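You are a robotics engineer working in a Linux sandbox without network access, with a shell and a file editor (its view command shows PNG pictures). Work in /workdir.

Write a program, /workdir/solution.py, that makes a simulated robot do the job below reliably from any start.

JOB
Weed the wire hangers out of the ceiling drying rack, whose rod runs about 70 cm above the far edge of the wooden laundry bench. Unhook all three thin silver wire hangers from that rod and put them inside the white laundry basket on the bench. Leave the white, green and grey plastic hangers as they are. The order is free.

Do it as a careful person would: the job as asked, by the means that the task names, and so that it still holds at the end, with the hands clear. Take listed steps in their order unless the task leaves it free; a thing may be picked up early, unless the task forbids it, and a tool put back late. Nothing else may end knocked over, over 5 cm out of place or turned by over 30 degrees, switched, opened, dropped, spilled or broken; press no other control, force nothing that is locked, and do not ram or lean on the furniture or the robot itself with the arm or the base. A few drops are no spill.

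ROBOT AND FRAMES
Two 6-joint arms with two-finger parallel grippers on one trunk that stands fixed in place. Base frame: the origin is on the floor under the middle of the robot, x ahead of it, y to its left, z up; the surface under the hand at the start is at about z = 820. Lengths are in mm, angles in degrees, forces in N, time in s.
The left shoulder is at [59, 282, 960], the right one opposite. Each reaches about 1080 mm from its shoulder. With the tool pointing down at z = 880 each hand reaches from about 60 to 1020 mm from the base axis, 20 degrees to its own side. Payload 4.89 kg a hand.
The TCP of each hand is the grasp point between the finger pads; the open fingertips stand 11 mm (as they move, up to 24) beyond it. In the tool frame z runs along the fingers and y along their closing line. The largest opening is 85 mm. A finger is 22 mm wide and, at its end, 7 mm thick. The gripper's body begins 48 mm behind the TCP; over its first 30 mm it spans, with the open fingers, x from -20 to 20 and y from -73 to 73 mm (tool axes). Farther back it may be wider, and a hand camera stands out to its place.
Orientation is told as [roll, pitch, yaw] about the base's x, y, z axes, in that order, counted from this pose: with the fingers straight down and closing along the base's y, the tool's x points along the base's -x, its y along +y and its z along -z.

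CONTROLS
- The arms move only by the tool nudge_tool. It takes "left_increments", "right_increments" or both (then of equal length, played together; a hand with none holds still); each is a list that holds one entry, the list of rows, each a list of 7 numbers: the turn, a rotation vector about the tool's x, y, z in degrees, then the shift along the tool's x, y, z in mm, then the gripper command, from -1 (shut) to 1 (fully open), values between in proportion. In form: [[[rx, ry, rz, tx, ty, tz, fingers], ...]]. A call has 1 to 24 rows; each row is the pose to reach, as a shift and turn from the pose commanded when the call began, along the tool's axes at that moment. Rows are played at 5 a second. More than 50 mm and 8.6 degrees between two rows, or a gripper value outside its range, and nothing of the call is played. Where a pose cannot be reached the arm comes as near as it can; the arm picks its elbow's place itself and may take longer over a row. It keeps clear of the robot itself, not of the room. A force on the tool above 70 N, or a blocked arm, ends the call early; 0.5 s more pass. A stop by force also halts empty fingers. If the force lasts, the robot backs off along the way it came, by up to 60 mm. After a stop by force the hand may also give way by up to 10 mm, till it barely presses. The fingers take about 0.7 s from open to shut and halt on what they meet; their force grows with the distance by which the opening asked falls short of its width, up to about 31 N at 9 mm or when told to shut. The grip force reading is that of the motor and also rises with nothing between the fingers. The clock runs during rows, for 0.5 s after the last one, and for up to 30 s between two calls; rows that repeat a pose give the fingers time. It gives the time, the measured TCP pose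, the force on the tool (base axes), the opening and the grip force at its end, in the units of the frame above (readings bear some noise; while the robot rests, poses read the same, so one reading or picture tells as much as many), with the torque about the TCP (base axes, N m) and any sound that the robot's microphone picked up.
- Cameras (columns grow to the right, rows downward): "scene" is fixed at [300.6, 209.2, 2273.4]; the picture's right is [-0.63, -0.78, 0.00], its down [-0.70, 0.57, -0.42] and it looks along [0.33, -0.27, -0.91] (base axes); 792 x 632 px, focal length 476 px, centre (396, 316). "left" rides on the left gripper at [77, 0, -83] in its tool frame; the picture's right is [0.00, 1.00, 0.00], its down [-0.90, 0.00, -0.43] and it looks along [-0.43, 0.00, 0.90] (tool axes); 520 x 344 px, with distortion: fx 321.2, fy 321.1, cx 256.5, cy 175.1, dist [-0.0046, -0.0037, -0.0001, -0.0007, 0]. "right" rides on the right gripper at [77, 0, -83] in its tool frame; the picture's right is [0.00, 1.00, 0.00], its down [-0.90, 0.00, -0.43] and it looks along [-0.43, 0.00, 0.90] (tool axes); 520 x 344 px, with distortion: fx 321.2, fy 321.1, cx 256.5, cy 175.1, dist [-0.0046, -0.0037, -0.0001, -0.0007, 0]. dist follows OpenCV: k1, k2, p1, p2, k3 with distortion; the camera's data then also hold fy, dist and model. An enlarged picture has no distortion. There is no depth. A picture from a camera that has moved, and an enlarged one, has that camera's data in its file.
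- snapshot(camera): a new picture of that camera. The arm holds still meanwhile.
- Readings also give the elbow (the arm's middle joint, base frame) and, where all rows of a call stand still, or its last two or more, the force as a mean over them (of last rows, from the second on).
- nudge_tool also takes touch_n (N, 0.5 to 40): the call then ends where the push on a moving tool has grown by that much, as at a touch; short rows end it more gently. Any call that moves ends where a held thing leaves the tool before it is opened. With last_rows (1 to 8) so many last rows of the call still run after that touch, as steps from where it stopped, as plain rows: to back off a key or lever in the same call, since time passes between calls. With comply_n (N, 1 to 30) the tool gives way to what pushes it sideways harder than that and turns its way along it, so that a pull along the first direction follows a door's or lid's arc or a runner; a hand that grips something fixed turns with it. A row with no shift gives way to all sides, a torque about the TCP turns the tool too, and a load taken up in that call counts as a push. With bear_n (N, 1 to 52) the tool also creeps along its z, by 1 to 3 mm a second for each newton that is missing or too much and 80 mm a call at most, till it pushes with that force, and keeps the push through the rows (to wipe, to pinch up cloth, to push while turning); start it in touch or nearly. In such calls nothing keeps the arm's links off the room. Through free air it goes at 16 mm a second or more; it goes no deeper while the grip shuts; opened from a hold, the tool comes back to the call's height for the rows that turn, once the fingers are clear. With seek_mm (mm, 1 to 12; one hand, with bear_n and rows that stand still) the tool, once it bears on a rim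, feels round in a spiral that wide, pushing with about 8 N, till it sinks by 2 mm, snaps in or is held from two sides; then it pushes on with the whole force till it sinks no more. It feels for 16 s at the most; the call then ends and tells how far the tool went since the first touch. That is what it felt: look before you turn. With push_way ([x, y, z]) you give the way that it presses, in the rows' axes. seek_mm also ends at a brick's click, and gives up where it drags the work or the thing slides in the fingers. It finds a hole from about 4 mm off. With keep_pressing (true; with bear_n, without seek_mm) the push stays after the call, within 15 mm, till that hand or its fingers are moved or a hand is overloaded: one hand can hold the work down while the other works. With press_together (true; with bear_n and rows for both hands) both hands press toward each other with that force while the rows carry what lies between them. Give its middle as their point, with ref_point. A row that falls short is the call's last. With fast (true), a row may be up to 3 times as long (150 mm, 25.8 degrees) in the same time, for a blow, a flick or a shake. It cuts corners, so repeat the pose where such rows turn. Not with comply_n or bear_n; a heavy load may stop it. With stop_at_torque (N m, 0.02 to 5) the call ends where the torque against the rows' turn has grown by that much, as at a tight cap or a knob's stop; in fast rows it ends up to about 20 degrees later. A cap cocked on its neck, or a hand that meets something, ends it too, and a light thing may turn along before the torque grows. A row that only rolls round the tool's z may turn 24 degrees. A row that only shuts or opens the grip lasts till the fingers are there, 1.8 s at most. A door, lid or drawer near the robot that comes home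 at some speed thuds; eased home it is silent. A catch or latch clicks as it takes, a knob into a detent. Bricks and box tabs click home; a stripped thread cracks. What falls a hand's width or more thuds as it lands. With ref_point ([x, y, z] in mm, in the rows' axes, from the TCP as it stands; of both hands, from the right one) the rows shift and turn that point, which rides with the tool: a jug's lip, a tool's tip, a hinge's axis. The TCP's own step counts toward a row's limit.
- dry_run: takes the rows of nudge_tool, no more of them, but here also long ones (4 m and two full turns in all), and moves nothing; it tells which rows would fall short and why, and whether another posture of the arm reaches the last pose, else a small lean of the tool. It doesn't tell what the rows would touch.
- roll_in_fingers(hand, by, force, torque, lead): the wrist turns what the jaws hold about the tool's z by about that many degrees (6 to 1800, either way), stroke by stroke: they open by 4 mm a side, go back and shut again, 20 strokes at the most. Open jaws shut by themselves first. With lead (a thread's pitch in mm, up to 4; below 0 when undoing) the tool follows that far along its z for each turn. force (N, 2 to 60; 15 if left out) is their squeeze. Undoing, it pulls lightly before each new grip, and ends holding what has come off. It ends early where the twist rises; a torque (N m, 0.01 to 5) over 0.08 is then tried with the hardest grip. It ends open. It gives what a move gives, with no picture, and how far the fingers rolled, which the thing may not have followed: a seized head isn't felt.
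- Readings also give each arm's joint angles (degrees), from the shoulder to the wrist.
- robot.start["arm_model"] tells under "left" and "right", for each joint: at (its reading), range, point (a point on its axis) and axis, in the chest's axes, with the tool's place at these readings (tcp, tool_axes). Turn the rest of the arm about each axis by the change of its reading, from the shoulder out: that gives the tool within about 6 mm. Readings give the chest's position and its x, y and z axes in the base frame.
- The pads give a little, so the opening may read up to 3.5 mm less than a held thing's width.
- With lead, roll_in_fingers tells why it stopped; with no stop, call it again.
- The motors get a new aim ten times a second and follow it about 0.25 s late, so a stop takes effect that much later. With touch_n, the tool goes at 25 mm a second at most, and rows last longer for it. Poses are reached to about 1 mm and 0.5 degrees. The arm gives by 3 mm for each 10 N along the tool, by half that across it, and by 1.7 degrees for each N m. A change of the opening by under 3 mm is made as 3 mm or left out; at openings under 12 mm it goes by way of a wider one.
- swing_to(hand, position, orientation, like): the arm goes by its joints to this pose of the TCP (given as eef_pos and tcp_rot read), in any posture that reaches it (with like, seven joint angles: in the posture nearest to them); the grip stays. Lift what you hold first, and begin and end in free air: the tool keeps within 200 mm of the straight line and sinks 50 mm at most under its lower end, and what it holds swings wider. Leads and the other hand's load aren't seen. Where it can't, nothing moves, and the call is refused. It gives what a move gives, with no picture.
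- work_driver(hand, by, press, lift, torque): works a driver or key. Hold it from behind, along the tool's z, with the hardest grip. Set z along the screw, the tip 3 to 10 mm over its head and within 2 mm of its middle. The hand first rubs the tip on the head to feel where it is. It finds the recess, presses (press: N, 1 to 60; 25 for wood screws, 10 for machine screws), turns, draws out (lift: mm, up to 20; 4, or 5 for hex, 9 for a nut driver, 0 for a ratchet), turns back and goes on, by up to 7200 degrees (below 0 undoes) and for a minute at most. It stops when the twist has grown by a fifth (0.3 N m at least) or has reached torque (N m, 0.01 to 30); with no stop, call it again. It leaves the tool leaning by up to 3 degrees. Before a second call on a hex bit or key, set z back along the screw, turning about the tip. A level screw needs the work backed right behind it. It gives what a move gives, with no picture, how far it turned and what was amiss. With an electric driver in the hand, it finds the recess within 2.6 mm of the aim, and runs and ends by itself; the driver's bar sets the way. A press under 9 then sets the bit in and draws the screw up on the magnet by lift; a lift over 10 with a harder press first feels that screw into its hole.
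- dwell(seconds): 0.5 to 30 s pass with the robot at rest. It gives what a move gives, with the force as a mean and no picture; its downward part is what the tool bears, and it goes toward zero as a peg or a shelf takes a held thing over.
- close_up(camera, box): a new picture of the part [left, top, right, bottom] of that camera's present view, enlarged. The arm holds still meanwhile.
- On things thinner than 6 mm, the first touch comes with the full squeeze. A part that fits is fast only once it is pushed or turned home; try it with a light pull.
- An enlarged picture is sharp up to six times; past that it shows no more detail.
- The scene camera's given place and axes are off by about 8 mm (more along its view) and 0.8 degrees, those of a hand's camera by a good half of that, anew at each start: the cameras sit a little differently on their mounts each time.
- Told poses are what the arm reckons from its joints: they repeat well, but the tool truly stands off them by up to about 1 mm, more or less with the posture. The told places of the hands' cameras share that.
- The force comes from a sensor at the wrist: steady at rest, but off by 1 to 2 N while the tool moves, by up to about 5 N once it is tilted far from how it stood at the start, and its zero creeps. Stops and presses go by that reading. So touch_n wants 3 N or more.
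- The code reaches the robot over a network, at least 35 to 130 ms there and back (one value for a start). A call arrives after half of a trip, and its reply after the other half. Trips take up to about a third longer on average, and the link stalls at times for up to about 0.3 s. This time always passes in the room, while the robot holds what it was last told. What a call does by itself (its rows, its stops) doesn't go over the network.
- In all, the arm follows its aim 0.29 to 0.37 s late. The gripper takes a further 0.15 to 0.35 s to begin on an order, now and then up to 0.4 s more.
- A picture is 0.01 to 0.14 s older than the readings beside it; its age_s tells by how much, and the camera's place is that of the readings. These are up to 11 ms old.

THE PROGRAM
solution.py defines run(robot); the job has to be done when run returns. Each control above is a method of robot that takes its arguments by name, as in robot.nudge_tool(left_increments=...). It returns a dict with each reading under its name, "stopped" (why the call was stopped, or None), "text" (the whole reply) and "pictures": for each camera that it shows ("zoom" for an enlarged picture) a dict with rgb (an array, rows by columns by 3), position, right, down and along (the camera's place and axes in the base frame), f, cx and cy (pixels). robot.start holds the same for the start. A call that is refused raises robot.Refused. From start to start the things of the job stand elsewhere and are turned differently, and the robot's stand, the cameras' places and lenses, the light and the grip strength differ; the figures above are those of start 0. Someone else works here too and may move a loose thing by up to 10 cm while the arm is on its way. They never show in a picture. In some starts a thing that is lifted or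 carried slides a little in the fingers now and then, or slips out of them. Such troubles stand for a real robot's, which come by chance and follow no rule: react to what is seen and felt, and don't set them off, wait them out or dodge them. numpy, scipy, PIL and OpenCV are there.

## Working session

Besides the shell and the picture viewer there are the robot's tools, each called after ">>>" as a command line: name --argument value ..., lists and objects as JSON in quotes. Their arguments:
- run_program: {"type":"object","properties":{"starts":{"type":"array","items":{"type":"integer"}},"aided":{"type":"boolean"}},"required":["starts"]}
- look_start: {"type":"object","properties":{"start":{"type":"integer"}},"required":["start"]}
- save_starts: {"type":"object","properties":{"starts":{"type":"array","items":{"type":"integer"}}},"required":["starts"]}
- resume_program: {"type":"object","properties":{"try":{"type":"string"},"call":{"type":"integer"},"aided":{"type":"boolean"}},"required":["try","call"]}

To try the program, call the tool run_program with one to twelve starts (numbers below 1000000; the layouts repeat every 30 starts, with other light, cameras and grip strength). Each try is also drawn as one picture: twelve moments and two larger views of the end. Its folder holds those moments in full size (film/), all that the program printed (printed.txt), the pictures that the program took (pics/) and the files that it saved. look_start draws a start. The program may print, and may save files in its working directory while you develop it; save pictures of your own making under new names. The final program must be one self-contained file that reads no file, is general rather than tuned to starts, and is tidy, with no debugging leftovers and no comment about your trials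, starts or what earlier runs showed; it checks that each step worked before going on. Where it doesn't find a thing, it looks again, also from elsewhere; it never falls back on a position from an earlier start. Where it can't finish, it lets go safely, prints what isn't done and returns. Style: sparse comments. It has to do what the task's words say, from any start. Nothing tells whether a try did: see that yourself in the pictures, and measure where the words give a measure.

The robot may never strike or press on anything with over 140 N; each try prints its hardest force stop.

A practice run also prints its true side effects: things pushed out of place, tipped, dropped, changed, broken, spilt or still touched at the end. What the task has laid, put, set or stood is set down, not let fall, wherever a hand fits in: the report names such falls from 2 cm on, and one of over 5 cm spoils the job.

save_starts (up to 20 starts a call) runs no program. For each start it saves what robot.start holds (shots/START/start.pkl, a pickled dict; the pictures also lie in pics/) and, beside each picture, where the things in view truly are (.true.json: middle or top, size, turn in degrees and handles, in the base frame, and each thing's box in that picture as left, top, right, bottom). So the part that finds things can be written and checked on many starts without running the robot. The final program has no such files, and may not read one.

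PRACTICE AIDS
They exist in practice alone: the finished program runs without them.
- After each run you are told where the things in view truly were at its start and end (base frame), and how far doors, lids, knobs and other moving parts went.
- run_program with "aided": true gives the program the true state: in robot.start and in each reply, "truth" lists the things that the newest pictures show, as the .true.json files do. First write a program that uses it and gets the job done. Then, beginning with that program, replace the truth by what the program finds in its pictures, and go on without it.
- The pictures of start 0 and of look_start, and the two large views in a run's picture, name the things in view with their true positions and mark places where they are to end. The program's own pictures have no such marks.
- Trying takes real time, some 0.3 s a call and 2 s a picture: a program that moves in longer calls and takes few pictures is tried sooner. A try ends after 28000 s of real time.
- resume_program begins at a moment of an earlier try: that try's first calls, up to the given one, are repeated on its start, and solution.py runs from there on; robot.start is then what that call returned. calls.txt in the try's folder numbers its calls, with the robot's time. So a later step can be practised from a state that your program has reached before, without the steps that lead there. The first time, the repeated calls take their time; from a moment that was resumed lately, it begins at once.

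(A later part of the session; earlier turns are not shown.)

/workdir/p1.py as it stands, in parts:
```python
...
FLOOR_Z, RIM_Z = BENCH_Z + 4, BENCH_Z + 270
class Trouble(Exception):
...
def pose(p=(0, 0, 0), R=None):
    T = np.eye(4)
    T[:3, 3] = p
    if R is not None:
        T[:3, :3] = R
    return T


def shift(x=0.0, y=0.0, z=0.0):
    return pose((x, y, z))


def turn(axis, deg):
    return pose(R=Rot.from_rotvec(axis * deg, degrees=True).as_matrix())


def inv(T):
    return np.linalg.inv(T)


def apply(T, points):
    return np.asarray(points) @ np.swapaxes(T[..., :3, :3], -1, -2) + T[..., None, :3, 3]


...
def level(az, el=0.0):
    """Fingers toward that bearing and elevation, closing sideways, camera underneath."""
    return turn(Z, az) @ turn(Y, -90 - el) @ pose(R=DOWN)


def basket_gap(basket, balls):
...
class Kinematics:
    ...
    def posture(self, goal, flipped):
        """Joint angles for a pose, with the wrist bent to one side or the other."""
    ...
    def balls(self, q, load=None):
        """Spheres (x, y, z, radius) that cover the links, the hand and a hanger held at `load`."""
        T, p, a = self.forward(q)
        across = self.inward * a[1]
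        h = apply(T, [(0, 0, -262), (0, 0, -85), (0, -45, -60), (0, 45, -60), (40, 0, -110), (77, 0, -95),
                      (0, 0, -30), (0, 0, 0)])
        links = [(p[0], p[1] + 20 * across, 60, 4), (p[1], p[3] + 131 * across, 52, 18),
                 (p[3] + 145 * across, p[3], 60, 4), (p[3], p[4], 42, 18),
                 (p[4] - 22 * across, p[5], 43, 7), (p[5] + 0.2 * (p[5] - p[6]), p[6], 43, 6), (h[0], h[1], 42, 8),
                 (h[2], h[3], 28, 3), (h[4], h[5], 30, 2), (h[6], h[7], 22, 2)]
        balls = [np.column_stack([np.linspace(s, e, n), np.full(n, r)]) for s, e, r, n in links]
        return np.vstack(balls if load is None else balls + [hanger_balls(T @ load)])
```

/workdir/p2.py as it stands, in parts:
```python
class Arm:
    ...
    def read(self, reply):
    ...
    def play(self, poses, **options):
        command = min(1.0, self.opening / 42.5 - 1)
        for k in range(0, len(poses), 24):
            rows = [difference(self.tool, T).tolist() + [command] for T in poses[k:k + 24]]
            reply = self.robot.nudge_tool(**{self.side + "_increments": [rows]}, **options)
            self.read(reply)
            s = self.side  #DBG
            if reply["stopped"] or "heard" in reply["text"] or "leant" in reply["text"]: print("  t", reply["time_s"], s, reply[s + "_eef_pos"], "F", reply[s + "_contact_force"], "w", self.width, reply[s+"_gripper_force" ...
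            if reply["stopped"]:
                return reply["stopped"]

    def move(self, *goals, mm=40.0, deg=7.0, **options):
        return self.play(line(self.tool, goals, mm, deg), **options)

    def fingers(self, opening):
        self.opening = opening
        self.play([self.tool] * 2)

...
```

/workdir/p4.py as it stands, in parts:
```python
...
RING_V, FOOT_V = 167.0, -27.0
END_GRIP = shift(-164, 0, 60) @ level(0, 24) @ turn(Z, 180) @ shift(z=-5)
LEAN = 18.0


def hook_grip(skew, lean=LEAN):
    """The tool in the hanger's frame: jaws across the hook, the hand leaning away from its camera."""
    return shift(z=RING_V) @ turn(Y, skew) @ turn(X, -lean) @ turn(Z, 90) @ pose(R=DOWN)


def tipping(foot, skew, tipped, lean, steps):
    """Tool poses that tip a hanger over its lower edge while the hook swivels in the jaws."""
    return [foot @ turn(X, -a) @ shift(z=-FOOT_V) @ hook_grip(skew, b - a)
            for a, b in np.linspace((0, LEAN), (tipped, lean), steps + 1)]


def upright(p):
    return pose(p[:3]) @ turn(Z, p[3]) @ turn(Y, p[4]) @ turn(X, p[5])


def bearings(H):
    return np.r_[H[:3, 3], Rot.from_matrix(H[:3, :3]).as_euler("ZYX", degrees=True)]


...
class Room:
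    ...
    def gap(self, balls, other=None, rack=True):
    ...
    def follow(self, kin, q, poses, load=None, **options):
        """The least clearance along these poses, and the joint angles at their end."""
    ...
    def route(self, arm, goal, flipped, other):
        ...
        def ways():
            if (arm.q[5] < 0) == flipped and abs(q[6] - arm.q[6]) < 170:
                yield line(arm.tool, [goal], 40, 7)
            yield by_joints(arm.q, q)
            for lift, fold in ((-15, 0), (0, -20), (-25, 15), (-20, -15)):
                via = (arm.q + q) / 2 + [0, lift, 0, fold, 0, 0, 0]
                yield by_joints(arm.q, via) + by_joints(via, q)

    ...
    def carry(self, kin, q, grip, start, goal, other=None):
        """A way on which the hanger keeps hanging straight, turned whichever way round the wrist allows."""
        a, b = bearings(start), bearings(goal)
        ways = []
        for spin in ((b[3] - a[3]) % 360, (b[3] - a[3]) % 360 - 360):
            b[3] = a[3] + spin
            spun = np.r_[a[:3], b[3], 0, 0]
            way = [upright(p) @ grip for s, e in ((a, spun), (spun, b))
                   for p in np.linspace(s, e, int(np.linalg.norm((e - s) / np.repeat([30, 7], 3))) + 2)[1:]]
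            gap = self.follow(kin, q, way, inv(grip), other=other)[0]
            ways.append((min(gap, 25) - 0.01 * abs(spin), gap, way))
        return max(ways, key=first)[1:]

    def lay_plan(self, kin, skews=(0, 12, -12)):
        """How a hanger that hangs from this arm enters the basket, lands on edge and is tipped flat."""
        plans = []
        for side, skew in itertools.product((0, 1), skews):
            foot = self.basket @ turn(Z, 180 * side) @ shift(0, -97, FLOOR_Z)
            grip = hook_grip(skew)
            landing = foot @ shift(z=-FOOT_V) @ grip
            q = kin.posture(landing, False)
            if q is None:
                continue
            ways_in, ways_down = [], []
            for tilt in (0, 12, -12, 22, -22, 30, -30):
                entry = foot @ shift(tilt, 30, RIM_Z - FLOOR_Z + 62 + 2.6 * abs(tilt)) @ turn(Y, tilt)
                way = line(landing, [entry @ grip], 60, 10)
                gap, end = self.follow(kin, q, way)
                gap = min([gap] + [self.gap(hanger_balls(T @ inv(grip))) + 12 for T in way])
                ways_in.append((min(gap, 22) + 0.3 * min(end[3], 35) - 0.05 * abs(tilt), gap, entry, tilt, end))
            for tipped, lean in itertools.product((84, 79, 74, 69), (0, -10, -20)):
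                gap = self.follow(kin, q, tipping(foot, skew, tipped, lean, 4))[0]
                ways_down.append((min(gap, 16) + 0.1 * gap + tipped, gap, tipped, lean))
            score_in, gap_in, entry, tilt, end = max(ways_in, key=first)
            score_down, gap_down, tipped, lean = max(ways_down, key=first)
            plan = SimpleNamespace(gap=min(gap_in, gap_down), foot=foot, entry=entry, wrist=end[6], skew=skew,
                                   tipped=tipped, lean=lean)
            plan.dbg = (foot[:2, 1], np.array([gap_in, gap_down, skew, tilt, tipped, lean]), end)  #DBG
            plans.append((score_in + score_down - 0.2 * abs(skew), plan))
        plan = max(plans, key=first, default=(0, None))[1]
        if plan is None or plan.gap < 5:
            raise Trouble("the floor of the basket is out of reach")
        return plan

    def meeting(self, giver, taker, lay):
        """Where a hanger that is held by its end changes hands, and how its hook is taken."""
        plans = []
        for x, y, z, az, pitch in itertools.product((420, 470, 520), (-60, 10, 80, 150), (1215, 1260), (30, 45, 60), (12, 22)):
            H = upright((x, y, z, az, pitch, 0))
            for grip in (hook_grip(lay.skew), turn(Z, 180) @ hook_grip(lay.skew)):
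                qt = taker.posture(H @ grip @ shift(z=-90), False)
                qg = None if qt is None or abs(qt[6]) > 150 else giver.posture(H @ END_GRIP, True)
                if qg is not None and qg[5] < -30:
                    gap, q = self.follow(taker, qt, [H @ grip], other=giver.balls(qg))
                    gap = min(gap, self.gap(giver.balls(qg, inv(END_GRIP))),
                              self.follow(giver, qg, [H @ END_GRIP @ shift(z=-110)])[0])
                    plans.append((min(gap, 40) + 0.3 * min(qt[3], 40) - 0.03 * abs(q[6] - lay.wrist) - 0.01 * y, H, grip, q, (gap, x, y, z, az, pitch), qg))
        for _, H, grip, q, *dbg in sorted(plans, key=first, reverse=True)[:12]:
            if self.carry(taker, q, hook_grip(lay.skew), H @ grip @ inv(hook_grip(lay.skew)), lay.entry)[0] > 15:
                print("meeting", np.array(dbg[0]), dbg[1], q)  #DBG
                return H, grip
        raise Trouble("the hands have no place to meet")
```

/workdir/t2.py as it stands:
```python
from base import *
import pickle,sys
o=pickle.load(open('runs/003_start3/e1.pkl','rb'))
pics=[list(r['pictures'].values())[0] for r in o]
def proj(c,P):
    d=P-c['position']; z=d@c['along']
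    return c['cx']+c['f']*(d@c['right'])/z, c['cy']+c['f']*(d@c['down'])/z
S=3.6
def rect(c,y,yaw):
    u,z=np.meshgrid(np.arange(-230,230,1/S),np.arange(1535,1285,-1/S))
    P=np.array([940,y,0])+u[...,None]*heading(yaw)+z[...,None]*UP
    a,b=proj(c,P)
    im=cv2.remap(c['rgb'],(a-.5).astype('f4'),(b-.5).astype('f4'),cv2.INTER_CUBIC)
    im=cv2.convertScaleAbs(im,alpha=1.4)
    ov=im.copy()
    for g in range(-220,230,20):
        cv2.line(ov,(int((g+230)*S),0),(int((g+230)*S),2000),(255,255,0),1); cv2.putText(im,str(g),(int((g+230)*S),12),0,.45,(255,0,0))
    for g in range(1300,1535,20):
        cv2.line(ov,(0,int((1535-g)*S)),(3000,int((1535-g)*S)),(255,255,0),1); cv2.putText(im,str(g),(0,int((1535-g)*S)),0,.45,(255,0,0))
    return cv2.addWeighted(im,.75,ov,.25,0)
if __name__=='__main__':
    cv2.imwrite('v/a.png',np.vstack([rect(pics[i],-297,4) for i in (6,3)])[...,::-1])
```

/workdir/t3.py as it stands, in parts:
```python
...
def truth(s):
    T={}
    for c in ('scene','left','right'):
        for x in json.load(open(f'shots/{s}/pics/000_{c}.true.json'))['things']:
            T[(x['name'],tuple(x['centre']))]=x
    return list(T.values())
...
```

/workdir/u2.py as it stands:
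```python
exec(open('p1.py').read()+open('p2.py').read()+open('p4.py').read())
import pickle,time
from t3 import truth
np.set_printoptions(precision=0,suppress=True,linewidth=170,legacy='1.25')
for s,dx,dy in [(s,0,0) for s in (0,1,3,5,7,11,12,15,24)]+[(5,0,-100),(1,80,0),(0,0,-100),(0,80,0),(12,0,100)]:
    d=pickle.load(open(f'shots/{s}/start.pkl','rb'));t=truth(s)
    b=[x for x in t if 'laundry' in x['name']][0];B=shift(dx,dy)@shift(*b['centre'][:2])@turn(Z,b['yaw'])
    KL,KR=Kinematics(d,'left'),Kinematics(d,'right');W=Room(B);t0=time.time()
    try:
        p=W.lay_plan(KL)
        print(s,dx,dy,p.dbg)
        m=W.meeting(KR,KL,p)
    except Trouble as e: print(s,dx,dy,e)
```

```bash
cd /workdir && python3 - <<'EOF'
s=open('/workdir/p4.py').read()
i=s.index('def tipping'); j=s.index('def upright')
s=s[:i]+'''def tipping(foot, skew, tipped, lean, steps, hook):
    """Tool poses that tip a hanger over its lower edge while the hook swivels in the jaws.

    It swivels about the line from its back to its tip, which lies a little lower."""
    swivel = shift(z=RING_V) @ turn(Y, 0.7 * skew - 5 * hook)
    return [foot @ shift(y=drag) @ turn(X, -a) @ shift(z=-FOOT_V)
            @ swivel @ turn(X, a - b + LEAN) @ inv(swivel) @ hook_grip(skew)
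            for a, b, drag in np.linspace((0, LEAN, 0), (tipped, lean, 6), steps + 1)]


def looking(eye, target):
    """The tool, camera on top, that shows the target a little above the fingers."""
    d = np.subtract(target, eye)
    az, el = np.degrees([np.arctan2(d[1], d[0]), np.arctan2(d[2], np.hypot(*d[:2]))])
    return pose(eye) @ level(az, el + 18) @ turn(Z, 180) @ shift(-77, 0, 83)


'''+s[j:]
s=s.replace('''        for spin in ((b[3] - a[3]) % 360, (b[3] - a[3]) % 360 - 360):
            b[3] = a[3] + spin
            spun = np.r_[a[:3], b[3], 0, 0]
''','''        short = (b[3] - a[3] + 180) % 360 - 180
        for spin, part in itertools.product((short, short - 360 * np.sign(short)), (1, 0.6, 0.3, 0)):
            b[3] = a[3] + spin
            spun = np.r_[a[:3] + part * (b - a)[:3], b[3], part * b[4:]]
''')
s=s.replace('''            ways.append((min(gap, 25) - 0.01 * abs(spin), gap, way))
        return max(ways, key=first)[1:]''','''            ways.append((gap, way))
            if gap > 20:
                break
        return max(ways, key=first)''')
s=s.replace('''                gap = self.follow(kin, q, tipping(foot, skew, tipped, lean, 4))[0]''','''                gap = min(self.follow(kin, q, tipping(foot, skew, tipped, lean, 4, hook))[0] for hook in (1, -1))''')
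s=s.replace("(84, 79, 74, 69)","(82, 78, 74, 70)").replace("shift(0, -97, FLOOR_Z)","shift(0, -102, FLOOR_Z)")
s=s.replace("(420, 470, 520), (-60, 10, 80, 150), (1215, 1260)","(380, 430, 480), (10, 80, 150, 220), (1215, 1260)")
s=s.replace("gap, q = self.follow(taker, qt, [H @ grip], other=giver.balls(qg))","gap, q = self.follow(taker, qt, [H @ grip @ WATCH, H @ grip], other=giver.balls(qg))")
s=s.replace("LEAN = 18.0\n","LEAN = 18.0\nWATCH = shift(-65, 0, -120)\n")
s=s.replace("reverse=True)[:12]","reverse=True)[:30]")
open('/workdir/p4.py','w').write(s)
EOF
time python3 u2.py
```

```text
0 0 0 (array([-0., -1.]), array([27., 22.,  0., 12., 82.,  0.]), array([ 37.,  19.,   0.,  39.,  61., 111., -63.]))
meeting [  96.  380.  150. 1215.   45.   22.] [ 54. -16.   0.  98.  -6. -99.  -0.] [ -3.  -9.   0.  66.  54.  62. 134.]
1 0 0 (array([-1.,  0.]), array([ 41.,  10.,  12.,  30.,  70., -10.]), array([  50.,   27.,    0.,   43.,  114.,   80., -119.]))
meeting [  74.  380.  150. 1215.   45.   12.] [ 55. -20.   0. 111.  13. -99.  -2.] [ -1. -10.   0.  66.  52.  61. 136.]
3 0 0 (array([-1., -0.]), array([ 45.,  25.,   0.,  12.,  82., -20.]), array([  43.,   14.,    0.,   51.,   87.,   94., -136.]))
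meeting [  86.  380.   80. 1215.   45.   12.] [ 43. -32.   0. 117.   7. -88.   0.] [ 15.  -8.   0.  66.  69.  71. 154.]
5 0 0 (array([-1., -0.]), array([ 43.,  22.,   0.,  22.,  82., -10.]), array([  46.,   16.,    0.,   49.,   94.,   89., -130.]))
meeting [  73.  380.   80. 1215.   45.   12.] [ 43. -32.   0. 117.   7. -88.   0.] [ 15.  -8.   0.  66.  69.  71. 154.]
7 0 0 (array([-1.,  0.]), array([ 48.,  25.,   0.,   0.,  82., -20.]), array([  50.,   22.,    0.,   41.,   77.,  102., -138.]))
meeting [  85.  380.   80. 1215.   45.   12.] [ 43. -32.   0. 117.   7. -88.   0.] [ 15.  -8.   0.  66.  69.  71. 154.]
11 0 0 (array([-1.,  0.]), array([ 45.,  25.,   0.,  12.,  82., -20.]), array([  40.,   22.,    0.,   41.,   84.,   87., -153.]))
meeting [  98.  380.   80. 1215.   45.   12.] [ 43. -32.   0. 117.   7. -88.   0.] [ 15.  -8.   0.  66.  69.  71. 154.]
12 0 0 (array([ 1., -0.]), array([ 48.,  25.,   0.,   0.,  82., -10.]), array([27., -2.,  0., 62., 44., 82., 25.]))
meeting [  63.  380.   80. 1215.   45.   22.] [ 43. -26.   0. 104. -10. -88.   0.] [  7.  -6.   0.  66.  61.  62. 146.]
15 0 0 (array([-1., -0.]), array([ 48.,  25.,   0.,   0.,  82., -20.]), array([  50.,   17.,    0.,   48.,   77.,  104., -130.]))
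meeting [  76.  380.   80. 1215.   45.   12.] [ 43. -32.   0. 117.   7. -88.   0.] [ 15.  -8.   0.  67.  69.  71. 154.]
24 0 0 (array([-1., -0.]), array([ 43.,  22.,   0.,  22.,  82., -10.]), array([  48.,   15.,    0.,   51.,   94.,   89., -129.]))
meeting [  54.  380.   80. 1215.   45.   12.] [ 43. -32.   0. 117.   7. -88.   0.] [ 15.  -8.   0.  66.  69.  71. 154.]
5 0 -100 (array([-1., -0.]), array([ 41.,  16.,   0.,  30.,  78., -10.]), array([  49.,   23.,    0.,   43.,   99.,   85., -125.]))
meeting [  73.  380.   80. 1215.   45.   12.] [ 43. -32.   0. 117.   7. -88.   0.] [ 15.  -8.   0.  66.  69.  71. 154.]
1 80 0 the floor of the basket is out of reach
0 0 -100 (array([-0., -1.]), array([27., 22., 12., 12., 82.,  0.]), array([ 47.,  26.,   0.,  33.,  69., 118., -54.]))
0 0 -100 the hands have no place to meet
0 80 0 (array([-0., -1.]), array([24., 23., 12., 12., 82.,  0.]), array([ 34.,  19.,   0.,  45.,  80., 116., -67.]))
0 80 0 the hands have no place to meet
12 0 100 (array([ 1., -0.]), array([ 48.,  25.,   0.,   0.,  82., -10.]), array([ 13., -10.,   0.,  69.,  42.,  86.,  12.]))
meeting [  61.  380.   80. 1215.   45.   22.] [ 43. -26.   0. 104. -10. -88.   0.] [  7.  -6.   0.  66.  61.  62. 146.]
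real	0m26.018s
user	0m26.172s
sys	0m0.028s
```

```bash
cd /workdir && cat > u3.py <<'EOF'
exec(open('p1.py').read()+open('p2.py').read()+open('p4.py').read())
import pickle,time
from t3 import truth
np.set_printoptions(precision=0,suppress=True,linewidth=170,legacy='1.25')
E=END_GRIP
for s in (0,1,2,3,5,7,10,11,12,15,18,19,23,24):
    d=pickle.load(open(f'shots/{s}/start.pkl','rb'));t=truth(s)
    b=[x for x in t if 'laundry' in x['name']][0];B=shift(*b['centre'][:2])@turn(Z,b['yaw'])
    KL,KR=Kinematics(d,'left'),Kinematics(d,'right');W=Room(B)
    out=[]
    for h in sorted([x for x in t if x['name']=='wire hanger'],key=lambda x:x['centre'][1]):
        az=(h['yaw']+90)%180-90; k=1 if abs(h['yaw'])<90 else -1
        o=[]
        for a in ((az,-6,-16,-24) if az>0 else (az,)):
            H=shift(*h['centre'][:2],1326)@turn(Z,a)
            q=KR.posture(H@E@shift(z=-52),True)
            if a==az:o+=[W.follow(KR,q,[H@shift(-130)@E])[0],W.gap(KR.balls(q),rack=False)]
            o.append(W.follow(KR,q,[H@shift(k*u,0,v)@E for u,v in ((0,0),(40,44),(47,27),(47,-42))],rack=False)[0])
        out.append(np.array(o))
    print(s,*out)
EOF
python3 u3.py
```

```text
0 [ 36. 149. 118. 104. 113. 132.] [ 24. 179. 157.] [ 24. 171. 119.]
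1 [12. 13. -7.  6. 13. 14.] [24. 63. 45.] [24. 70. 29.]
2 [36. 38. 11. 20. 24. 21.] [24. 69. 49.] [24. 68. 25.]
3 [36. 61. 33. 43. 46. 42.] [24. 91. 71.] [24. 90. 44.]
5 [36. 37. 10. 19. 23. 20.] [24. 68. 49.] [24. 68. 24.]
7 [-14. -15. -35. -22. -13. -11.] [24. 36. 19.] [24. 43.  6.]
10 [36. 25. -1.  8. 11. 10.] [24. 56. 38.] [24. 56. 13.]
11 [18. 15. -5.  8. 16. 18.] [24. 66. 48.] [24. 73. 35.]
12 [ 36. 133. 124. 111. 108.  98.] [ 24. 132. 112.] [ 24. 122.  52.]
15 [36. 23. -2.  6.  9.  8.] [24. 54. 35.] [24. 54. 11.]
18 [36. 52. 19. 25. 22. 15.] [24. 61. 41.] [24. 55. -3.]
19 [36. 23. -3.  6.  9.  8.] [24. 54. 36.] [24. 54. 12.]
23 [36. 54. 24. 32. 32. 26.] [24. 74. 54.] [24. 71. 22.]
24 [33. 18. -7.  2.  5.  3.] [24. 49. 31.] [24. 50.  7.]
```

```bash
cd /workdir && cat > e7.py <<'EOF'

def run(robot):
    np.set_printoptions(precision=1,suppress=True)
    R,L=Arm(robot,'right'),Arm(robot,'left')
    t=robot.start['truth']
    b=[x for x in t if 'laundry' in x['name']][0];W=Room(shift(*b['centre'][:2])@turn(Z,b['yaw']))
    R.opening=0
    T=lambda x: upright((x,-400,1190,-22,14,0))@END_GRIP
    xs=np.arange(800,1100,2);g=np.array([basket_gap(W.basket,R.kin.balls(R.kin.posture(T(x),True))[:22]) for x in xs])
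    R.move(*W.route(R,shift(z=60)@T(780),True,L.balls()))
    for want in (20,8,4,0,-4,-8,-12,-16,-20):
        x=xs[np.argmin(abs(g-want))]
        R.move(T(x),mm=10)
        r=robot.snapshot(camera='scene')
        print(x,round(basket_gap(W.basket,R.kin.balls(R.q)[:22]),1),R.q[:2],[(x['centre'],x['yaw']) for x in r['truth'] if 'laundry' in x['name']])
    R.move(T(800))
EOF
cat p1.py p2.py p4.py e7.py > solution.py
```

```text
(no output)
```

>>> run_program --starts '[7,24]' --aided true

```text
start 7: the program ran to its end; ended at 29 s after 22 calls; force stops 0; side effects: none; picture: runs/012_start7/film.png
truly, at the start (base frame, mm): wire hanger middle [940.0, -397.0, 1409.0], turned 4.0 degrees; laundry basket middle [352.0, -135.0, 955.0], turned 83.0 degrees; wire hanger middle [940.0, -310.0, 1409.0], turned 163.0 degrees; wire hanger middle [940.0, -241.0, 1409.0], turned -17.0 degrees; plastic hanger middle [592.0, 415.0, 823.0], turned -90.0 degrees; plastic hanger middle [940.0, 289.0, 1410.0], turned 3.0 degrees
truly, at the end (base frame, mm): wire hanger middle [940.0, -397.0, 1409.0], turned 4.0 degrees; laundry basket middle [363.0, -135.0, 955.0], turned 85.0 degrees; wire hanger middle [940.0, -310.0, 1409.0], turned 163.0 degrees; wire hanger middle [940.0, -241.0, 1409.0], turned -17.0 degrees; plastic hanger middle [940.0, -121.0, 1410.0], turned -16.0 degrees; plastic hanger middle [940.0, -100.0, 1410.0], turned -15.0 degrees; plastic hanger middle [940.0, -79.0, 1405.0], turned 167.0 degrees; plastic hanger middle [940.0, -57.0, 1410.0], turned -12.0 degrees; plastic hanger middle [592.0, 415.0, 823.0], turned -90.0 degrees; plastic hanger middle [940.0, 289.0, 1410.0], turned 3.0 degrees
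872 19.7 [3.9 7.2] [([352.0, -135.0, 955.0], 83.0)]
910 8.0 [ 3.6 12.2] [([352.0, -135.0, 955.0], 83.0)]
922 3.8 [ 3.4 13.7] [([352.0, -135.0, 955.0], 83.0)]
932 0.1 [ 3.7 15.4] [([352.0, -135.0, 955.0], 83.0)]
944 -4.1 [ 3.3 16.7] [([352.0, -135.0, 955.0], 83.0)]
  t 23.2 right [814.9, -343.6, 1287.3] F [-1.8, -3.2, -2.0] w 0.0 17.5 ['the right upper arm leant on something, up to 5 N']
954 -7.7 [ 3.3 18.1] [([353.0, -135.0, 955.0], 83.0)]
  t 24.5 right [827.9, -344.1, 1287.0] F [-1.1, -3.7, -2.3] w 0.0 17.5 ['the right upper arm leant on something, up to 6 N']
966 -12.6 [ 3.2 19.9] [([356.0, -135.0, 955.0], 84.0)]
  t 25.5 right [836.8, -344.1, 1286.9] F [-1.3, -3.7, -2.8] w 0.0 18.4 ['the right upper arm leant on something, up to 13 N']
976 -15.7 [ 3.2 21.1] [([359.0, -135.0, 955.0], 84.0)]
  t 26.8 right [848.0, -343.8, 1286.7] F [-0.5, -3.6, -2.4] w 0.0 17.6 ['the right upper arm leant on something, up to 7 N']
986 -19.8 [ 3.3 22.8] [([363.0, -135.0, 955.0], 85.0)]

start 24: the program ran to its end; ended at 32 s after 22 calls; force stops 0; side effects: none; picture: runs/012_start24/film.png
truly, at the start (base frame, mm): wire hanger middle [940.0, -297.0, 1409.0], turned 4.0 degrees; laundry basket middle [337.0, -250.0, 955.0], turned -90.0 degrees; wire hanger middle [940.0, -210.0, 1409.0], turned 163.0 degrees; wire hanger middle [940.0, -141.0, 1409.0], turned -17.0 degrees; plastic hanger middle [940.0, 289.0, 1410.0], turned -175.0 degrees
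truly, at the end (base frame, mm): wire hanger middle [929.0, -299.0, 1410.0], turned 10.0 degrees; laundry basket middle [354.0, -250.0, 955.0], turned -89.0 degrees; wire hanger middle [940.0, -210.0, 1409.0], turned 171.0 degrees; wire hanger middle [940.0, -141.0, 1409.0], turned -17.0 degrees; plastic hanger middle [940.0, -21.0, 1410.0], turned -16.0 degrees; plastic hanger middle [940.0, 289.0, 1410.0], turned -175.0 degrees; plastic hanger middle [940.0, 0.0, 1410.0], turned -15.0 degrees
truly, parts that move: right rack extension slides from -190 (shut) to 120 (open) mm: 0 at the start, 0 to 0 on the way, 0 at the end
888 20.0 [3.8 9.3] [([337.0, -250.0, 955.0], -90.0)]
922 8.5 [ 3.7 13.9] [([337.0, -250.0, 955.0], -90.0)]
934 4.1 [ 3.4 15.3] [([337.0, -250.0, 955.0], -90.0)]
946 -0.5 [ 3.4 17.1] [([337.0, -250.0, 955.0], -90.0)]
956 -4.2 [ 3.4 18.5] [([337.0, -250.0, 955.0], -90.0)]
  t 25.5 right [826.8, -343.8, 1287.1] F [-3.3, -2.2, 0.7] w 0.0 21.5 ['the right upper arm leant on something, up to 5 N']
966 -7.8 [ 3.3 19.8] [([339.0, -250.0, 955.0], -90.0)]
  t 26.9 right [838.1, -343.9, 1287.3] F [-3.1, -1.8, 0.8] w 0.0 21.4 ['the right upper arm leant on something, up to 10 N']
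976 -11.9 [ 3.1 21.2] [([344.0, -250.0, 955.0], -90.0)]
  t 28.3 right [848.6, -343.9, 1286.8] F [-4.0, -2.1, 0.3] w 0.0 21.4 ['the right upper arm leant on something, up to 17 N']
988 -16.1 [ 3.  22.7] [([348.0, -250.0, 955.0], -90.0)]
  t 29.9 right [859.1, -344.0, 1286.2] F [-3.8, -1.7, -0.2] w 0.0 21.7 ['the right upper arm leant on something, up to 10 N']
998 -20.3 [ 3.1 24.4] [([354.0, -250.0, 955.0], -89.0)]
```

```bash
cd /workdir && sed -i 's/p\[3\] + 131 \* across, 52, 18/p[3] + 131 * across, 47, 30/' p1.py && cat > u3.py <<'EOF'
exec(open('p1.py').read()+open('p2.py').read()+open('p4.py').read())
import pickle,time
from t3 import truth
np.set_printoptions(precision=0,suppress=True,linewidth=170,legacy='1.25')
E=END_GRIP
for s,i in ((1,0),(7,0),(7,2),(18,2),(24,0),(24,2)):
    d=pickle.load(open(f'shots/{s}/start.pkl','rb'));t=truth(s)
    b=[x for x in t if 'laundry' in x['name']][0];B=shift(*b['centre'][:2])@turn(Z,b['yaw'])
    KL,KR=Kinematics(d,'left'),Kinematics(d,'right');W=Room(B)
    h=sorted([x for x in t if x['name']=='wire hanger'],key=lambda x:x['centre'][1])[i]
    print(s,i,end=' ')
    for a in (4,-8,-16,-21,-28):
        o=[]
        for ph in (0,12,20,28):
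            H=shift(*h['centre'][:2],1503)@turn(Z,a)@turn(Y,ph)@shift(z=-177)
            q=KR.posture(H@E@shift(z=-52),True)
            o.append(W.follow(KR,q,[H@shift(u,0,v)@E for u,v in ((0,0),(38,43),(44,27))],rack=False)[0])
        print(a,np.array(o),end='  ')
    print()
EOF
python3 u3.py
```

```text
1 0 4 [ -1.  -6. -17. -45.]  -8 [ 14.  11.  -1. -35.]  -16 [ 19.  17.   3. -inf]  -21 [ 20.  17.  -1. -inf]  
numpy/linalg/_linalg.py:2431: RuntimeWarning: invalid value encountered in det
  r = _umath_linalg.det(a, signature=signature)
Traceback (most recent call last):
  File "/workdir/u3.py", line 17, in <module>
    o.append(W.follow(KR,q,[H@shift(u,0,v)@E for u,v in ((0,0),(38,43),(44,27))],rack=False)[0])
             ~~~~~~~~^^^^^^^^^^^^^^^^^^^^^^^^^^^^^^^^^^^^^^^^^^^^^^^^^^^^^^^^^^^^^^^^^^^^^^^
  File "<string>", line 290, in follow
  File "<string>", line 153, in inverse
  File "scipy/spatial/transform/_rotation.pyx", line 1159, in scipy.spatial.transform._rotation.Rotation.from_matrix
numpy.linalg.LinAlgError: SVD did not converge
```

```bash
cd /workdir && sed -i 's/for ph in (0,12,20,28)/for ph in (-20,-10,0,6,12)/; s/o.append(W.follow/o.append(-99 if q is None else W.follow/' u3.py && python3 u3.py
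```

```text
1 0 4 [-18.  -6.  -1.  -2.  -6.]  -8 [-10.   5.  14.  15.  11.]  -16 [-6. 10. 19. 20. 17.]  -21 [-6. 11. 20. 22. 17.]  -28 [-7. 10. 19. 19. 12.]  
7 0 4 [-45. -34. -29. -29. -34.]  -8 [-35. -21. -14. -13. -16.]  -16 [-32. -16.  -7.  -6.  -9.]  -21 [-31. -15.  -6.  -4.  -9.]  -28 [-31. -15.  -6.  -5. -12.]  
7 2 4 [-20.  -5.   3.   3.  -0.]  -8 [-14.   2.  11.  12.   8.]  -16 [-14.   3.  12.  12.   5.]  -21 [-15.   2.  10.   9.  -2.]  -28 [-18.  -2.   4.  -1. -25.]  
18 2 4 [ 4. 22. 31. 30. 19.]  -8 [  0.  18.  24.  15. -inf]  -16 [ -8.   9.   8. -inf -inf]  -21 [-15.  -1. -14. -inf -99.]  -28 [-30. -20. -inf -inf -99.]  
24 0 4 [-23.  -9.  -2.  -2.  -5.]  -8 [-16.  -0.   9.  10.   6.]  -16 [-14.   2.  11.  12.   7.]  -21 [-15.   2.  10.  10.   3.]  -28 [-18.  -2.   6.   4.  -9.]  
24 2 4 [-7.  9. 18. 19. 13.]  -8 [-6. 11. 20. 19. 10.]  -16 [ -9.   7.  14.  11. -10.]  -21 [-12.   4.   8.  -0. -inf]  -28 [-20.  -6.  -5. -inf -inf]  
```

```bash
cd /workdir && python3 - <<'EOF'
s=open('/workdir/p4.py').read()
s=s.replace('''def tipping(foot, skew, tipped, lean, steps, hook):
    """Tool poses that tip a hanger over its lower edge while the hook swivels in the jaws.

    It swivels about the line from its back to its tip, which lies a little lower."""
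    swivel = shift(z=RING_V) @ turn(Y, 0.7 * skew - 5 * hook)
''','''def tipping(foot, skew, tipped, lean, slant, steps):
    """Tool poses that tip a hanger over its lower edge while the hook swivels about an axis of that slant."""
    swivel = shift(z=RING_V) @ turn(Y, slant)
''')
i=s.index('            for tipped, lean in itertools.product((82'); j=s.index('        plan = max(plans, key=first, default')
s=s[:i]+'''            score_in, gap_in, entry, tilt, end = max(ways_in, key=first)
            score_down, gap_down, how = self.way_down(kin, q, foot, skew, [0.7 * skew, 0] if skew else [0])
            plan = SimpleNamespace(gap=min(gap_in, gap_down), side=side, entry=entry, wrist=end[6], skew=skew)
            plan.dbg = (foot[:2, 1], np.array([gap_in, gap_down, skew, tilt, *how]), end)  #DBG
            plans.append((score_in + score_down - 0.2 * abs(skew), plan))
'''+s[j:]
s=s.replace("ways_in, ways_down = [], []","ways_in = []")
s=s.replace("foot = self.basket @ turn(Z, 180 * side) @ shift(0, -102, FLOOR_Z)","foot = self.foot(side)")
s=s.replace('''    def lay_plan(''','''    def foot(self, side):
        return self.basket @ turn(Z, 180 * side) @ shift(0, -102, FLOOR_Z)

    def way_down(self, kin, q, foot, skew, slants):
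        """How flat the arm has room to lay the hanger, best about the first of the slants."""
        ways = []
        for tipped in (82, 78, 74, 70):
            for lean, slant in itertools.product((0, -10, -20), slants):
                gap = self.follow(kin, q, tipping(foot, skew, tipped, lean, slant, 3))[0]
                score = min(gap, 14) + 0.1 * gap + tipped - 0.4 * abs(slant - slants[0])
                ways.append((score, gap, (tipped, lean, slant)))
            if max(ways)[1] > 14:
                break
        return max(ways)

    def swivel_plan(self, kin, H, hook):
        """How far to turn a hanger on its hook so that the upper arm stays clear of the basket."""
        plans = []
        for angle in (0, 7, -7, -14, -21):
            T = H @ turn(Z, angle)
            q = kin.posture(T @ END_GRIP, True)
            if q is not None and (angle == 0 or -22 < bearings(T)[3] < 6):
                gap = self.follow(kin, q, unhooking(T, hook)[-3:], rack=False)[0]
                plans.append((min(gap, 14) - 0.1 * abs(angle), gap, angle))
        _, gap, angle = max(plans, default=(0, -np.inf, 0))
        print("swivel", gap, angle)  #DBG
        if gap < -25:
            raise Trouble("a hanger is out of reach")
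        return angle

    def lay_plan(''')
s=s.replace('''def looking(''','''def unhooking(H, hook):
    """Up, over the rod and down beside it; hook is 1 where the hook opens toward the robot, else -1."""
    path = [(0, 14), (0, 17), (4, 25), (11, 32), (24, 44), (39, 43), (45, 27), (45, -42)]
    return [H @ shift(hook * u, 0, v) @ END_GRIP for u, v in path]


def looking(''')
open('/workdir/p4.py','w').write(s)
EOF
cat > e6.py <<'EOF'

import pickle
def run(robot):
    log=[]
    try: go(robot,log)
    finally: pickle.dump(log,open('log.pkl','wb'))
def go(robot,log):
    np.set_printoptions(precision=1,suppress=True)
    R,L=Arm(robot,'right'),Arm(robot,'left')
    def snap(tag,A,expect=None,**k):
        r=robot.snapshot(camera=A.side)
        log.append(dict(tag=tag,n=n,pic=r['pictures'][A.side],tool=A.tool,truth=r['truth'],expect=expect,width=A.width,**k))
        if expect is not None:
            c=apply(expect,[(0,0,83)])[0]
            w=[x for x in r['truth'] if x['name']=='wire hanger']
            if w:
                x=min(w,key=lambda x:np.linalg.norm(x['centre']-c))
                print('  ',tag,(x['centre']-c)@expect[:3,:3],x['yaw'],x['tilt'],x['foot_top_z'] if tag in('flat','free') else '')
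        return r
    t=robot.start['truth']
    log.append(dict(tag='start',start=dict(robot.start)))
    b=[x for x in t if 'laundry' in x['name']][0];W=Room(shift(*b['centre'][:2])@turn(Z,b['yaw']))
    lay=W.lay_plan(L.kin); M,G=W.meeting(R.kin,L.kin,lay);E=END_GRIP
    for n in range(3):
        L.opening=85;R.opening=85
        R.move(*W.route(R,looking((480,-290,1330),(900,-200,1410)),True,L.balls()))
        L.move(*W.route(L,M@G@WATCH,False,R.balls()))
        snap('basket',L)
        if n==0:
            snap('A',R)
            R.move(*W.route(R,looking((500,-150,1540),(900,-200,1410)),True,L.balls()))
        r=snap('B' if n==0 else 'A',R)
        hs=[x for x in r['truth'] if x['name']=='wire hanger' and x['centre'][2]>1380]
        h=min(hs,key=lambda x:x['centre'][1])
        az=(h['yaw']+90)%180-90; s=1 if abs(h['yaw'])<90 else -1
        H=shift(*h['centre'][:2],1326)@turn(Z,az)
        sw=W.swivel_plan(R.kin,H,s)
        cage=lambda a:H@turn(Z,a)@shift(-205)@turn(Z,sw-a)@shift(205)@E@shift(z=-50)
        R.move(*W.route(R,shift(-100)@cage(0),True,L.balls()))
        snap('pre',R,H)
        R.opening=24
        R.move(cage(0)@shift(z=-35),mm=20)
        R.move(*[cage(a) for a in np.linspace(0,sw,abs(sw)//2+1)],mm=12)
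        H=H@turn(Z,sw)
        R.move(H@E,mm=12)
        m0=np.array(robot.dwell(seconds=0.5)['right_moment'])
        R.fingers(0)
        snap('grip',R,H)
        way=unhooking(H,s)
        R.move(*way[:-1],mm=7)
        R.move(way[-1],mm=15)
        m1=np.array(robot.dwell(seconds=0.5)['right_moment'])
        print('force',R.last['right_gripper_force'],'moment',(m1-m0)*100)
        snap('off',R,R.tool@inv(E))
        low=H@shift(-300,-20,-120)@turn(Y,12)
        R.move(H@shift(-50,0,-45)@E,H@shift(-170,-20,-60)@E,low@E,mm=25)
        R.load=inv(E)
        R.move(*W.route(R,M@E,True,L.balls()),mm=30,deg=6)
        r=snap('meet',L,M,s=s)
        if R.width<1: print('LOST');return
        c=min([x['centre'] for x in r['truth'] if x['name']=='wire hanger'],key=lambda c:np.linalg.norm(c-apply(M,[(0,0,83)])))
        d=apply(inv(M),[c])[0];a=np.degrees(np.arctan2(23,164)-np.arctan2(d[2]-60,d[0]+164))
        Mm=M@shift(d[0],d[1],d[2])@turn(Y,a)@shift(z=-83)
        L.move(Mm@G@shift(z=-70))
        snap('near',L,M,s=s)
        L.move(Mm@G,mm=20)
        L.fingers(0); print('width',L.width,L.last['left_gripper_force'],L.force)
        R.fingers(30); R.load=None
        R.move(M@E@shift(z=-110));R.opening=85
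        g=hook_grip(lay.skew); L.load=inv(g)
        R.move(*W.route(R,looking((480,-330,1480),(900,-430,1530)),True,L.balls()))
        snap('taken',L,L.tool@L.load)
        gap,way=W.carry(L.kin,L.q,g,L.tool@L.load,lay.entry,R.balls()); print('carry',gap)
        if gap<0: return
        L.move(*way)
        snap('entry',L,L.tool@L.load)
        foot=W.foot(lay.side)@shift(0,4-4*n,0);hook=s*round((G@inv(g))[0,0])
        sl=0.7*lay.skew-5*hook
        _,gap,how=W.way_down(L.kin,L.kin.posture(foot@shift(z=27)@g,False),foot,lay.skew,[sl,sl/2,0]);print('down',gap,how)
        arc=tipping(foot,lay.skew,*how,24)
        L.move(shift(z=20)@arc[0],mm=30,deg=5)
        L.move(shift(z=-10)@arc[0],mm=2,touch_n=3)
        dz=L.tool[2,3]-arc[0][2,3];print('touch',dz)
        arc=[shift(z=dz)@T for T in arc]
        L.move(*arc[:13])
        L.move(*arc[13:],touch_n=4)
        snap('flat',L,foot@shift(y=6)@turn(X,-how[0])@shift(z=27))
        L.fingers(70); L.load=None
        L.move(L.tool@shift(z=-60),lay.entry@g)
        snap('free',L,foot@shift(y=6)@turn(X,-90)@shift(0,-2-5*n,27))
EOF
sed -i 's/print("  t", reply\["time_s"\], s, reply\[s + "_eef_pos"\], "F", reply\[s + "_contact_force"\], "w", self.width, reply\[s+"_gripper_force"\], \[l for/print("  t", reply["time_s"], s, reply[s + "_eef_pos"], "F", reply[s + "_contact_force"], "w", self.width, [l[:75] for/' p2.py
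cat p1.py p2.py p4.py e6.py > solution.py
```

```text
(no output)
```

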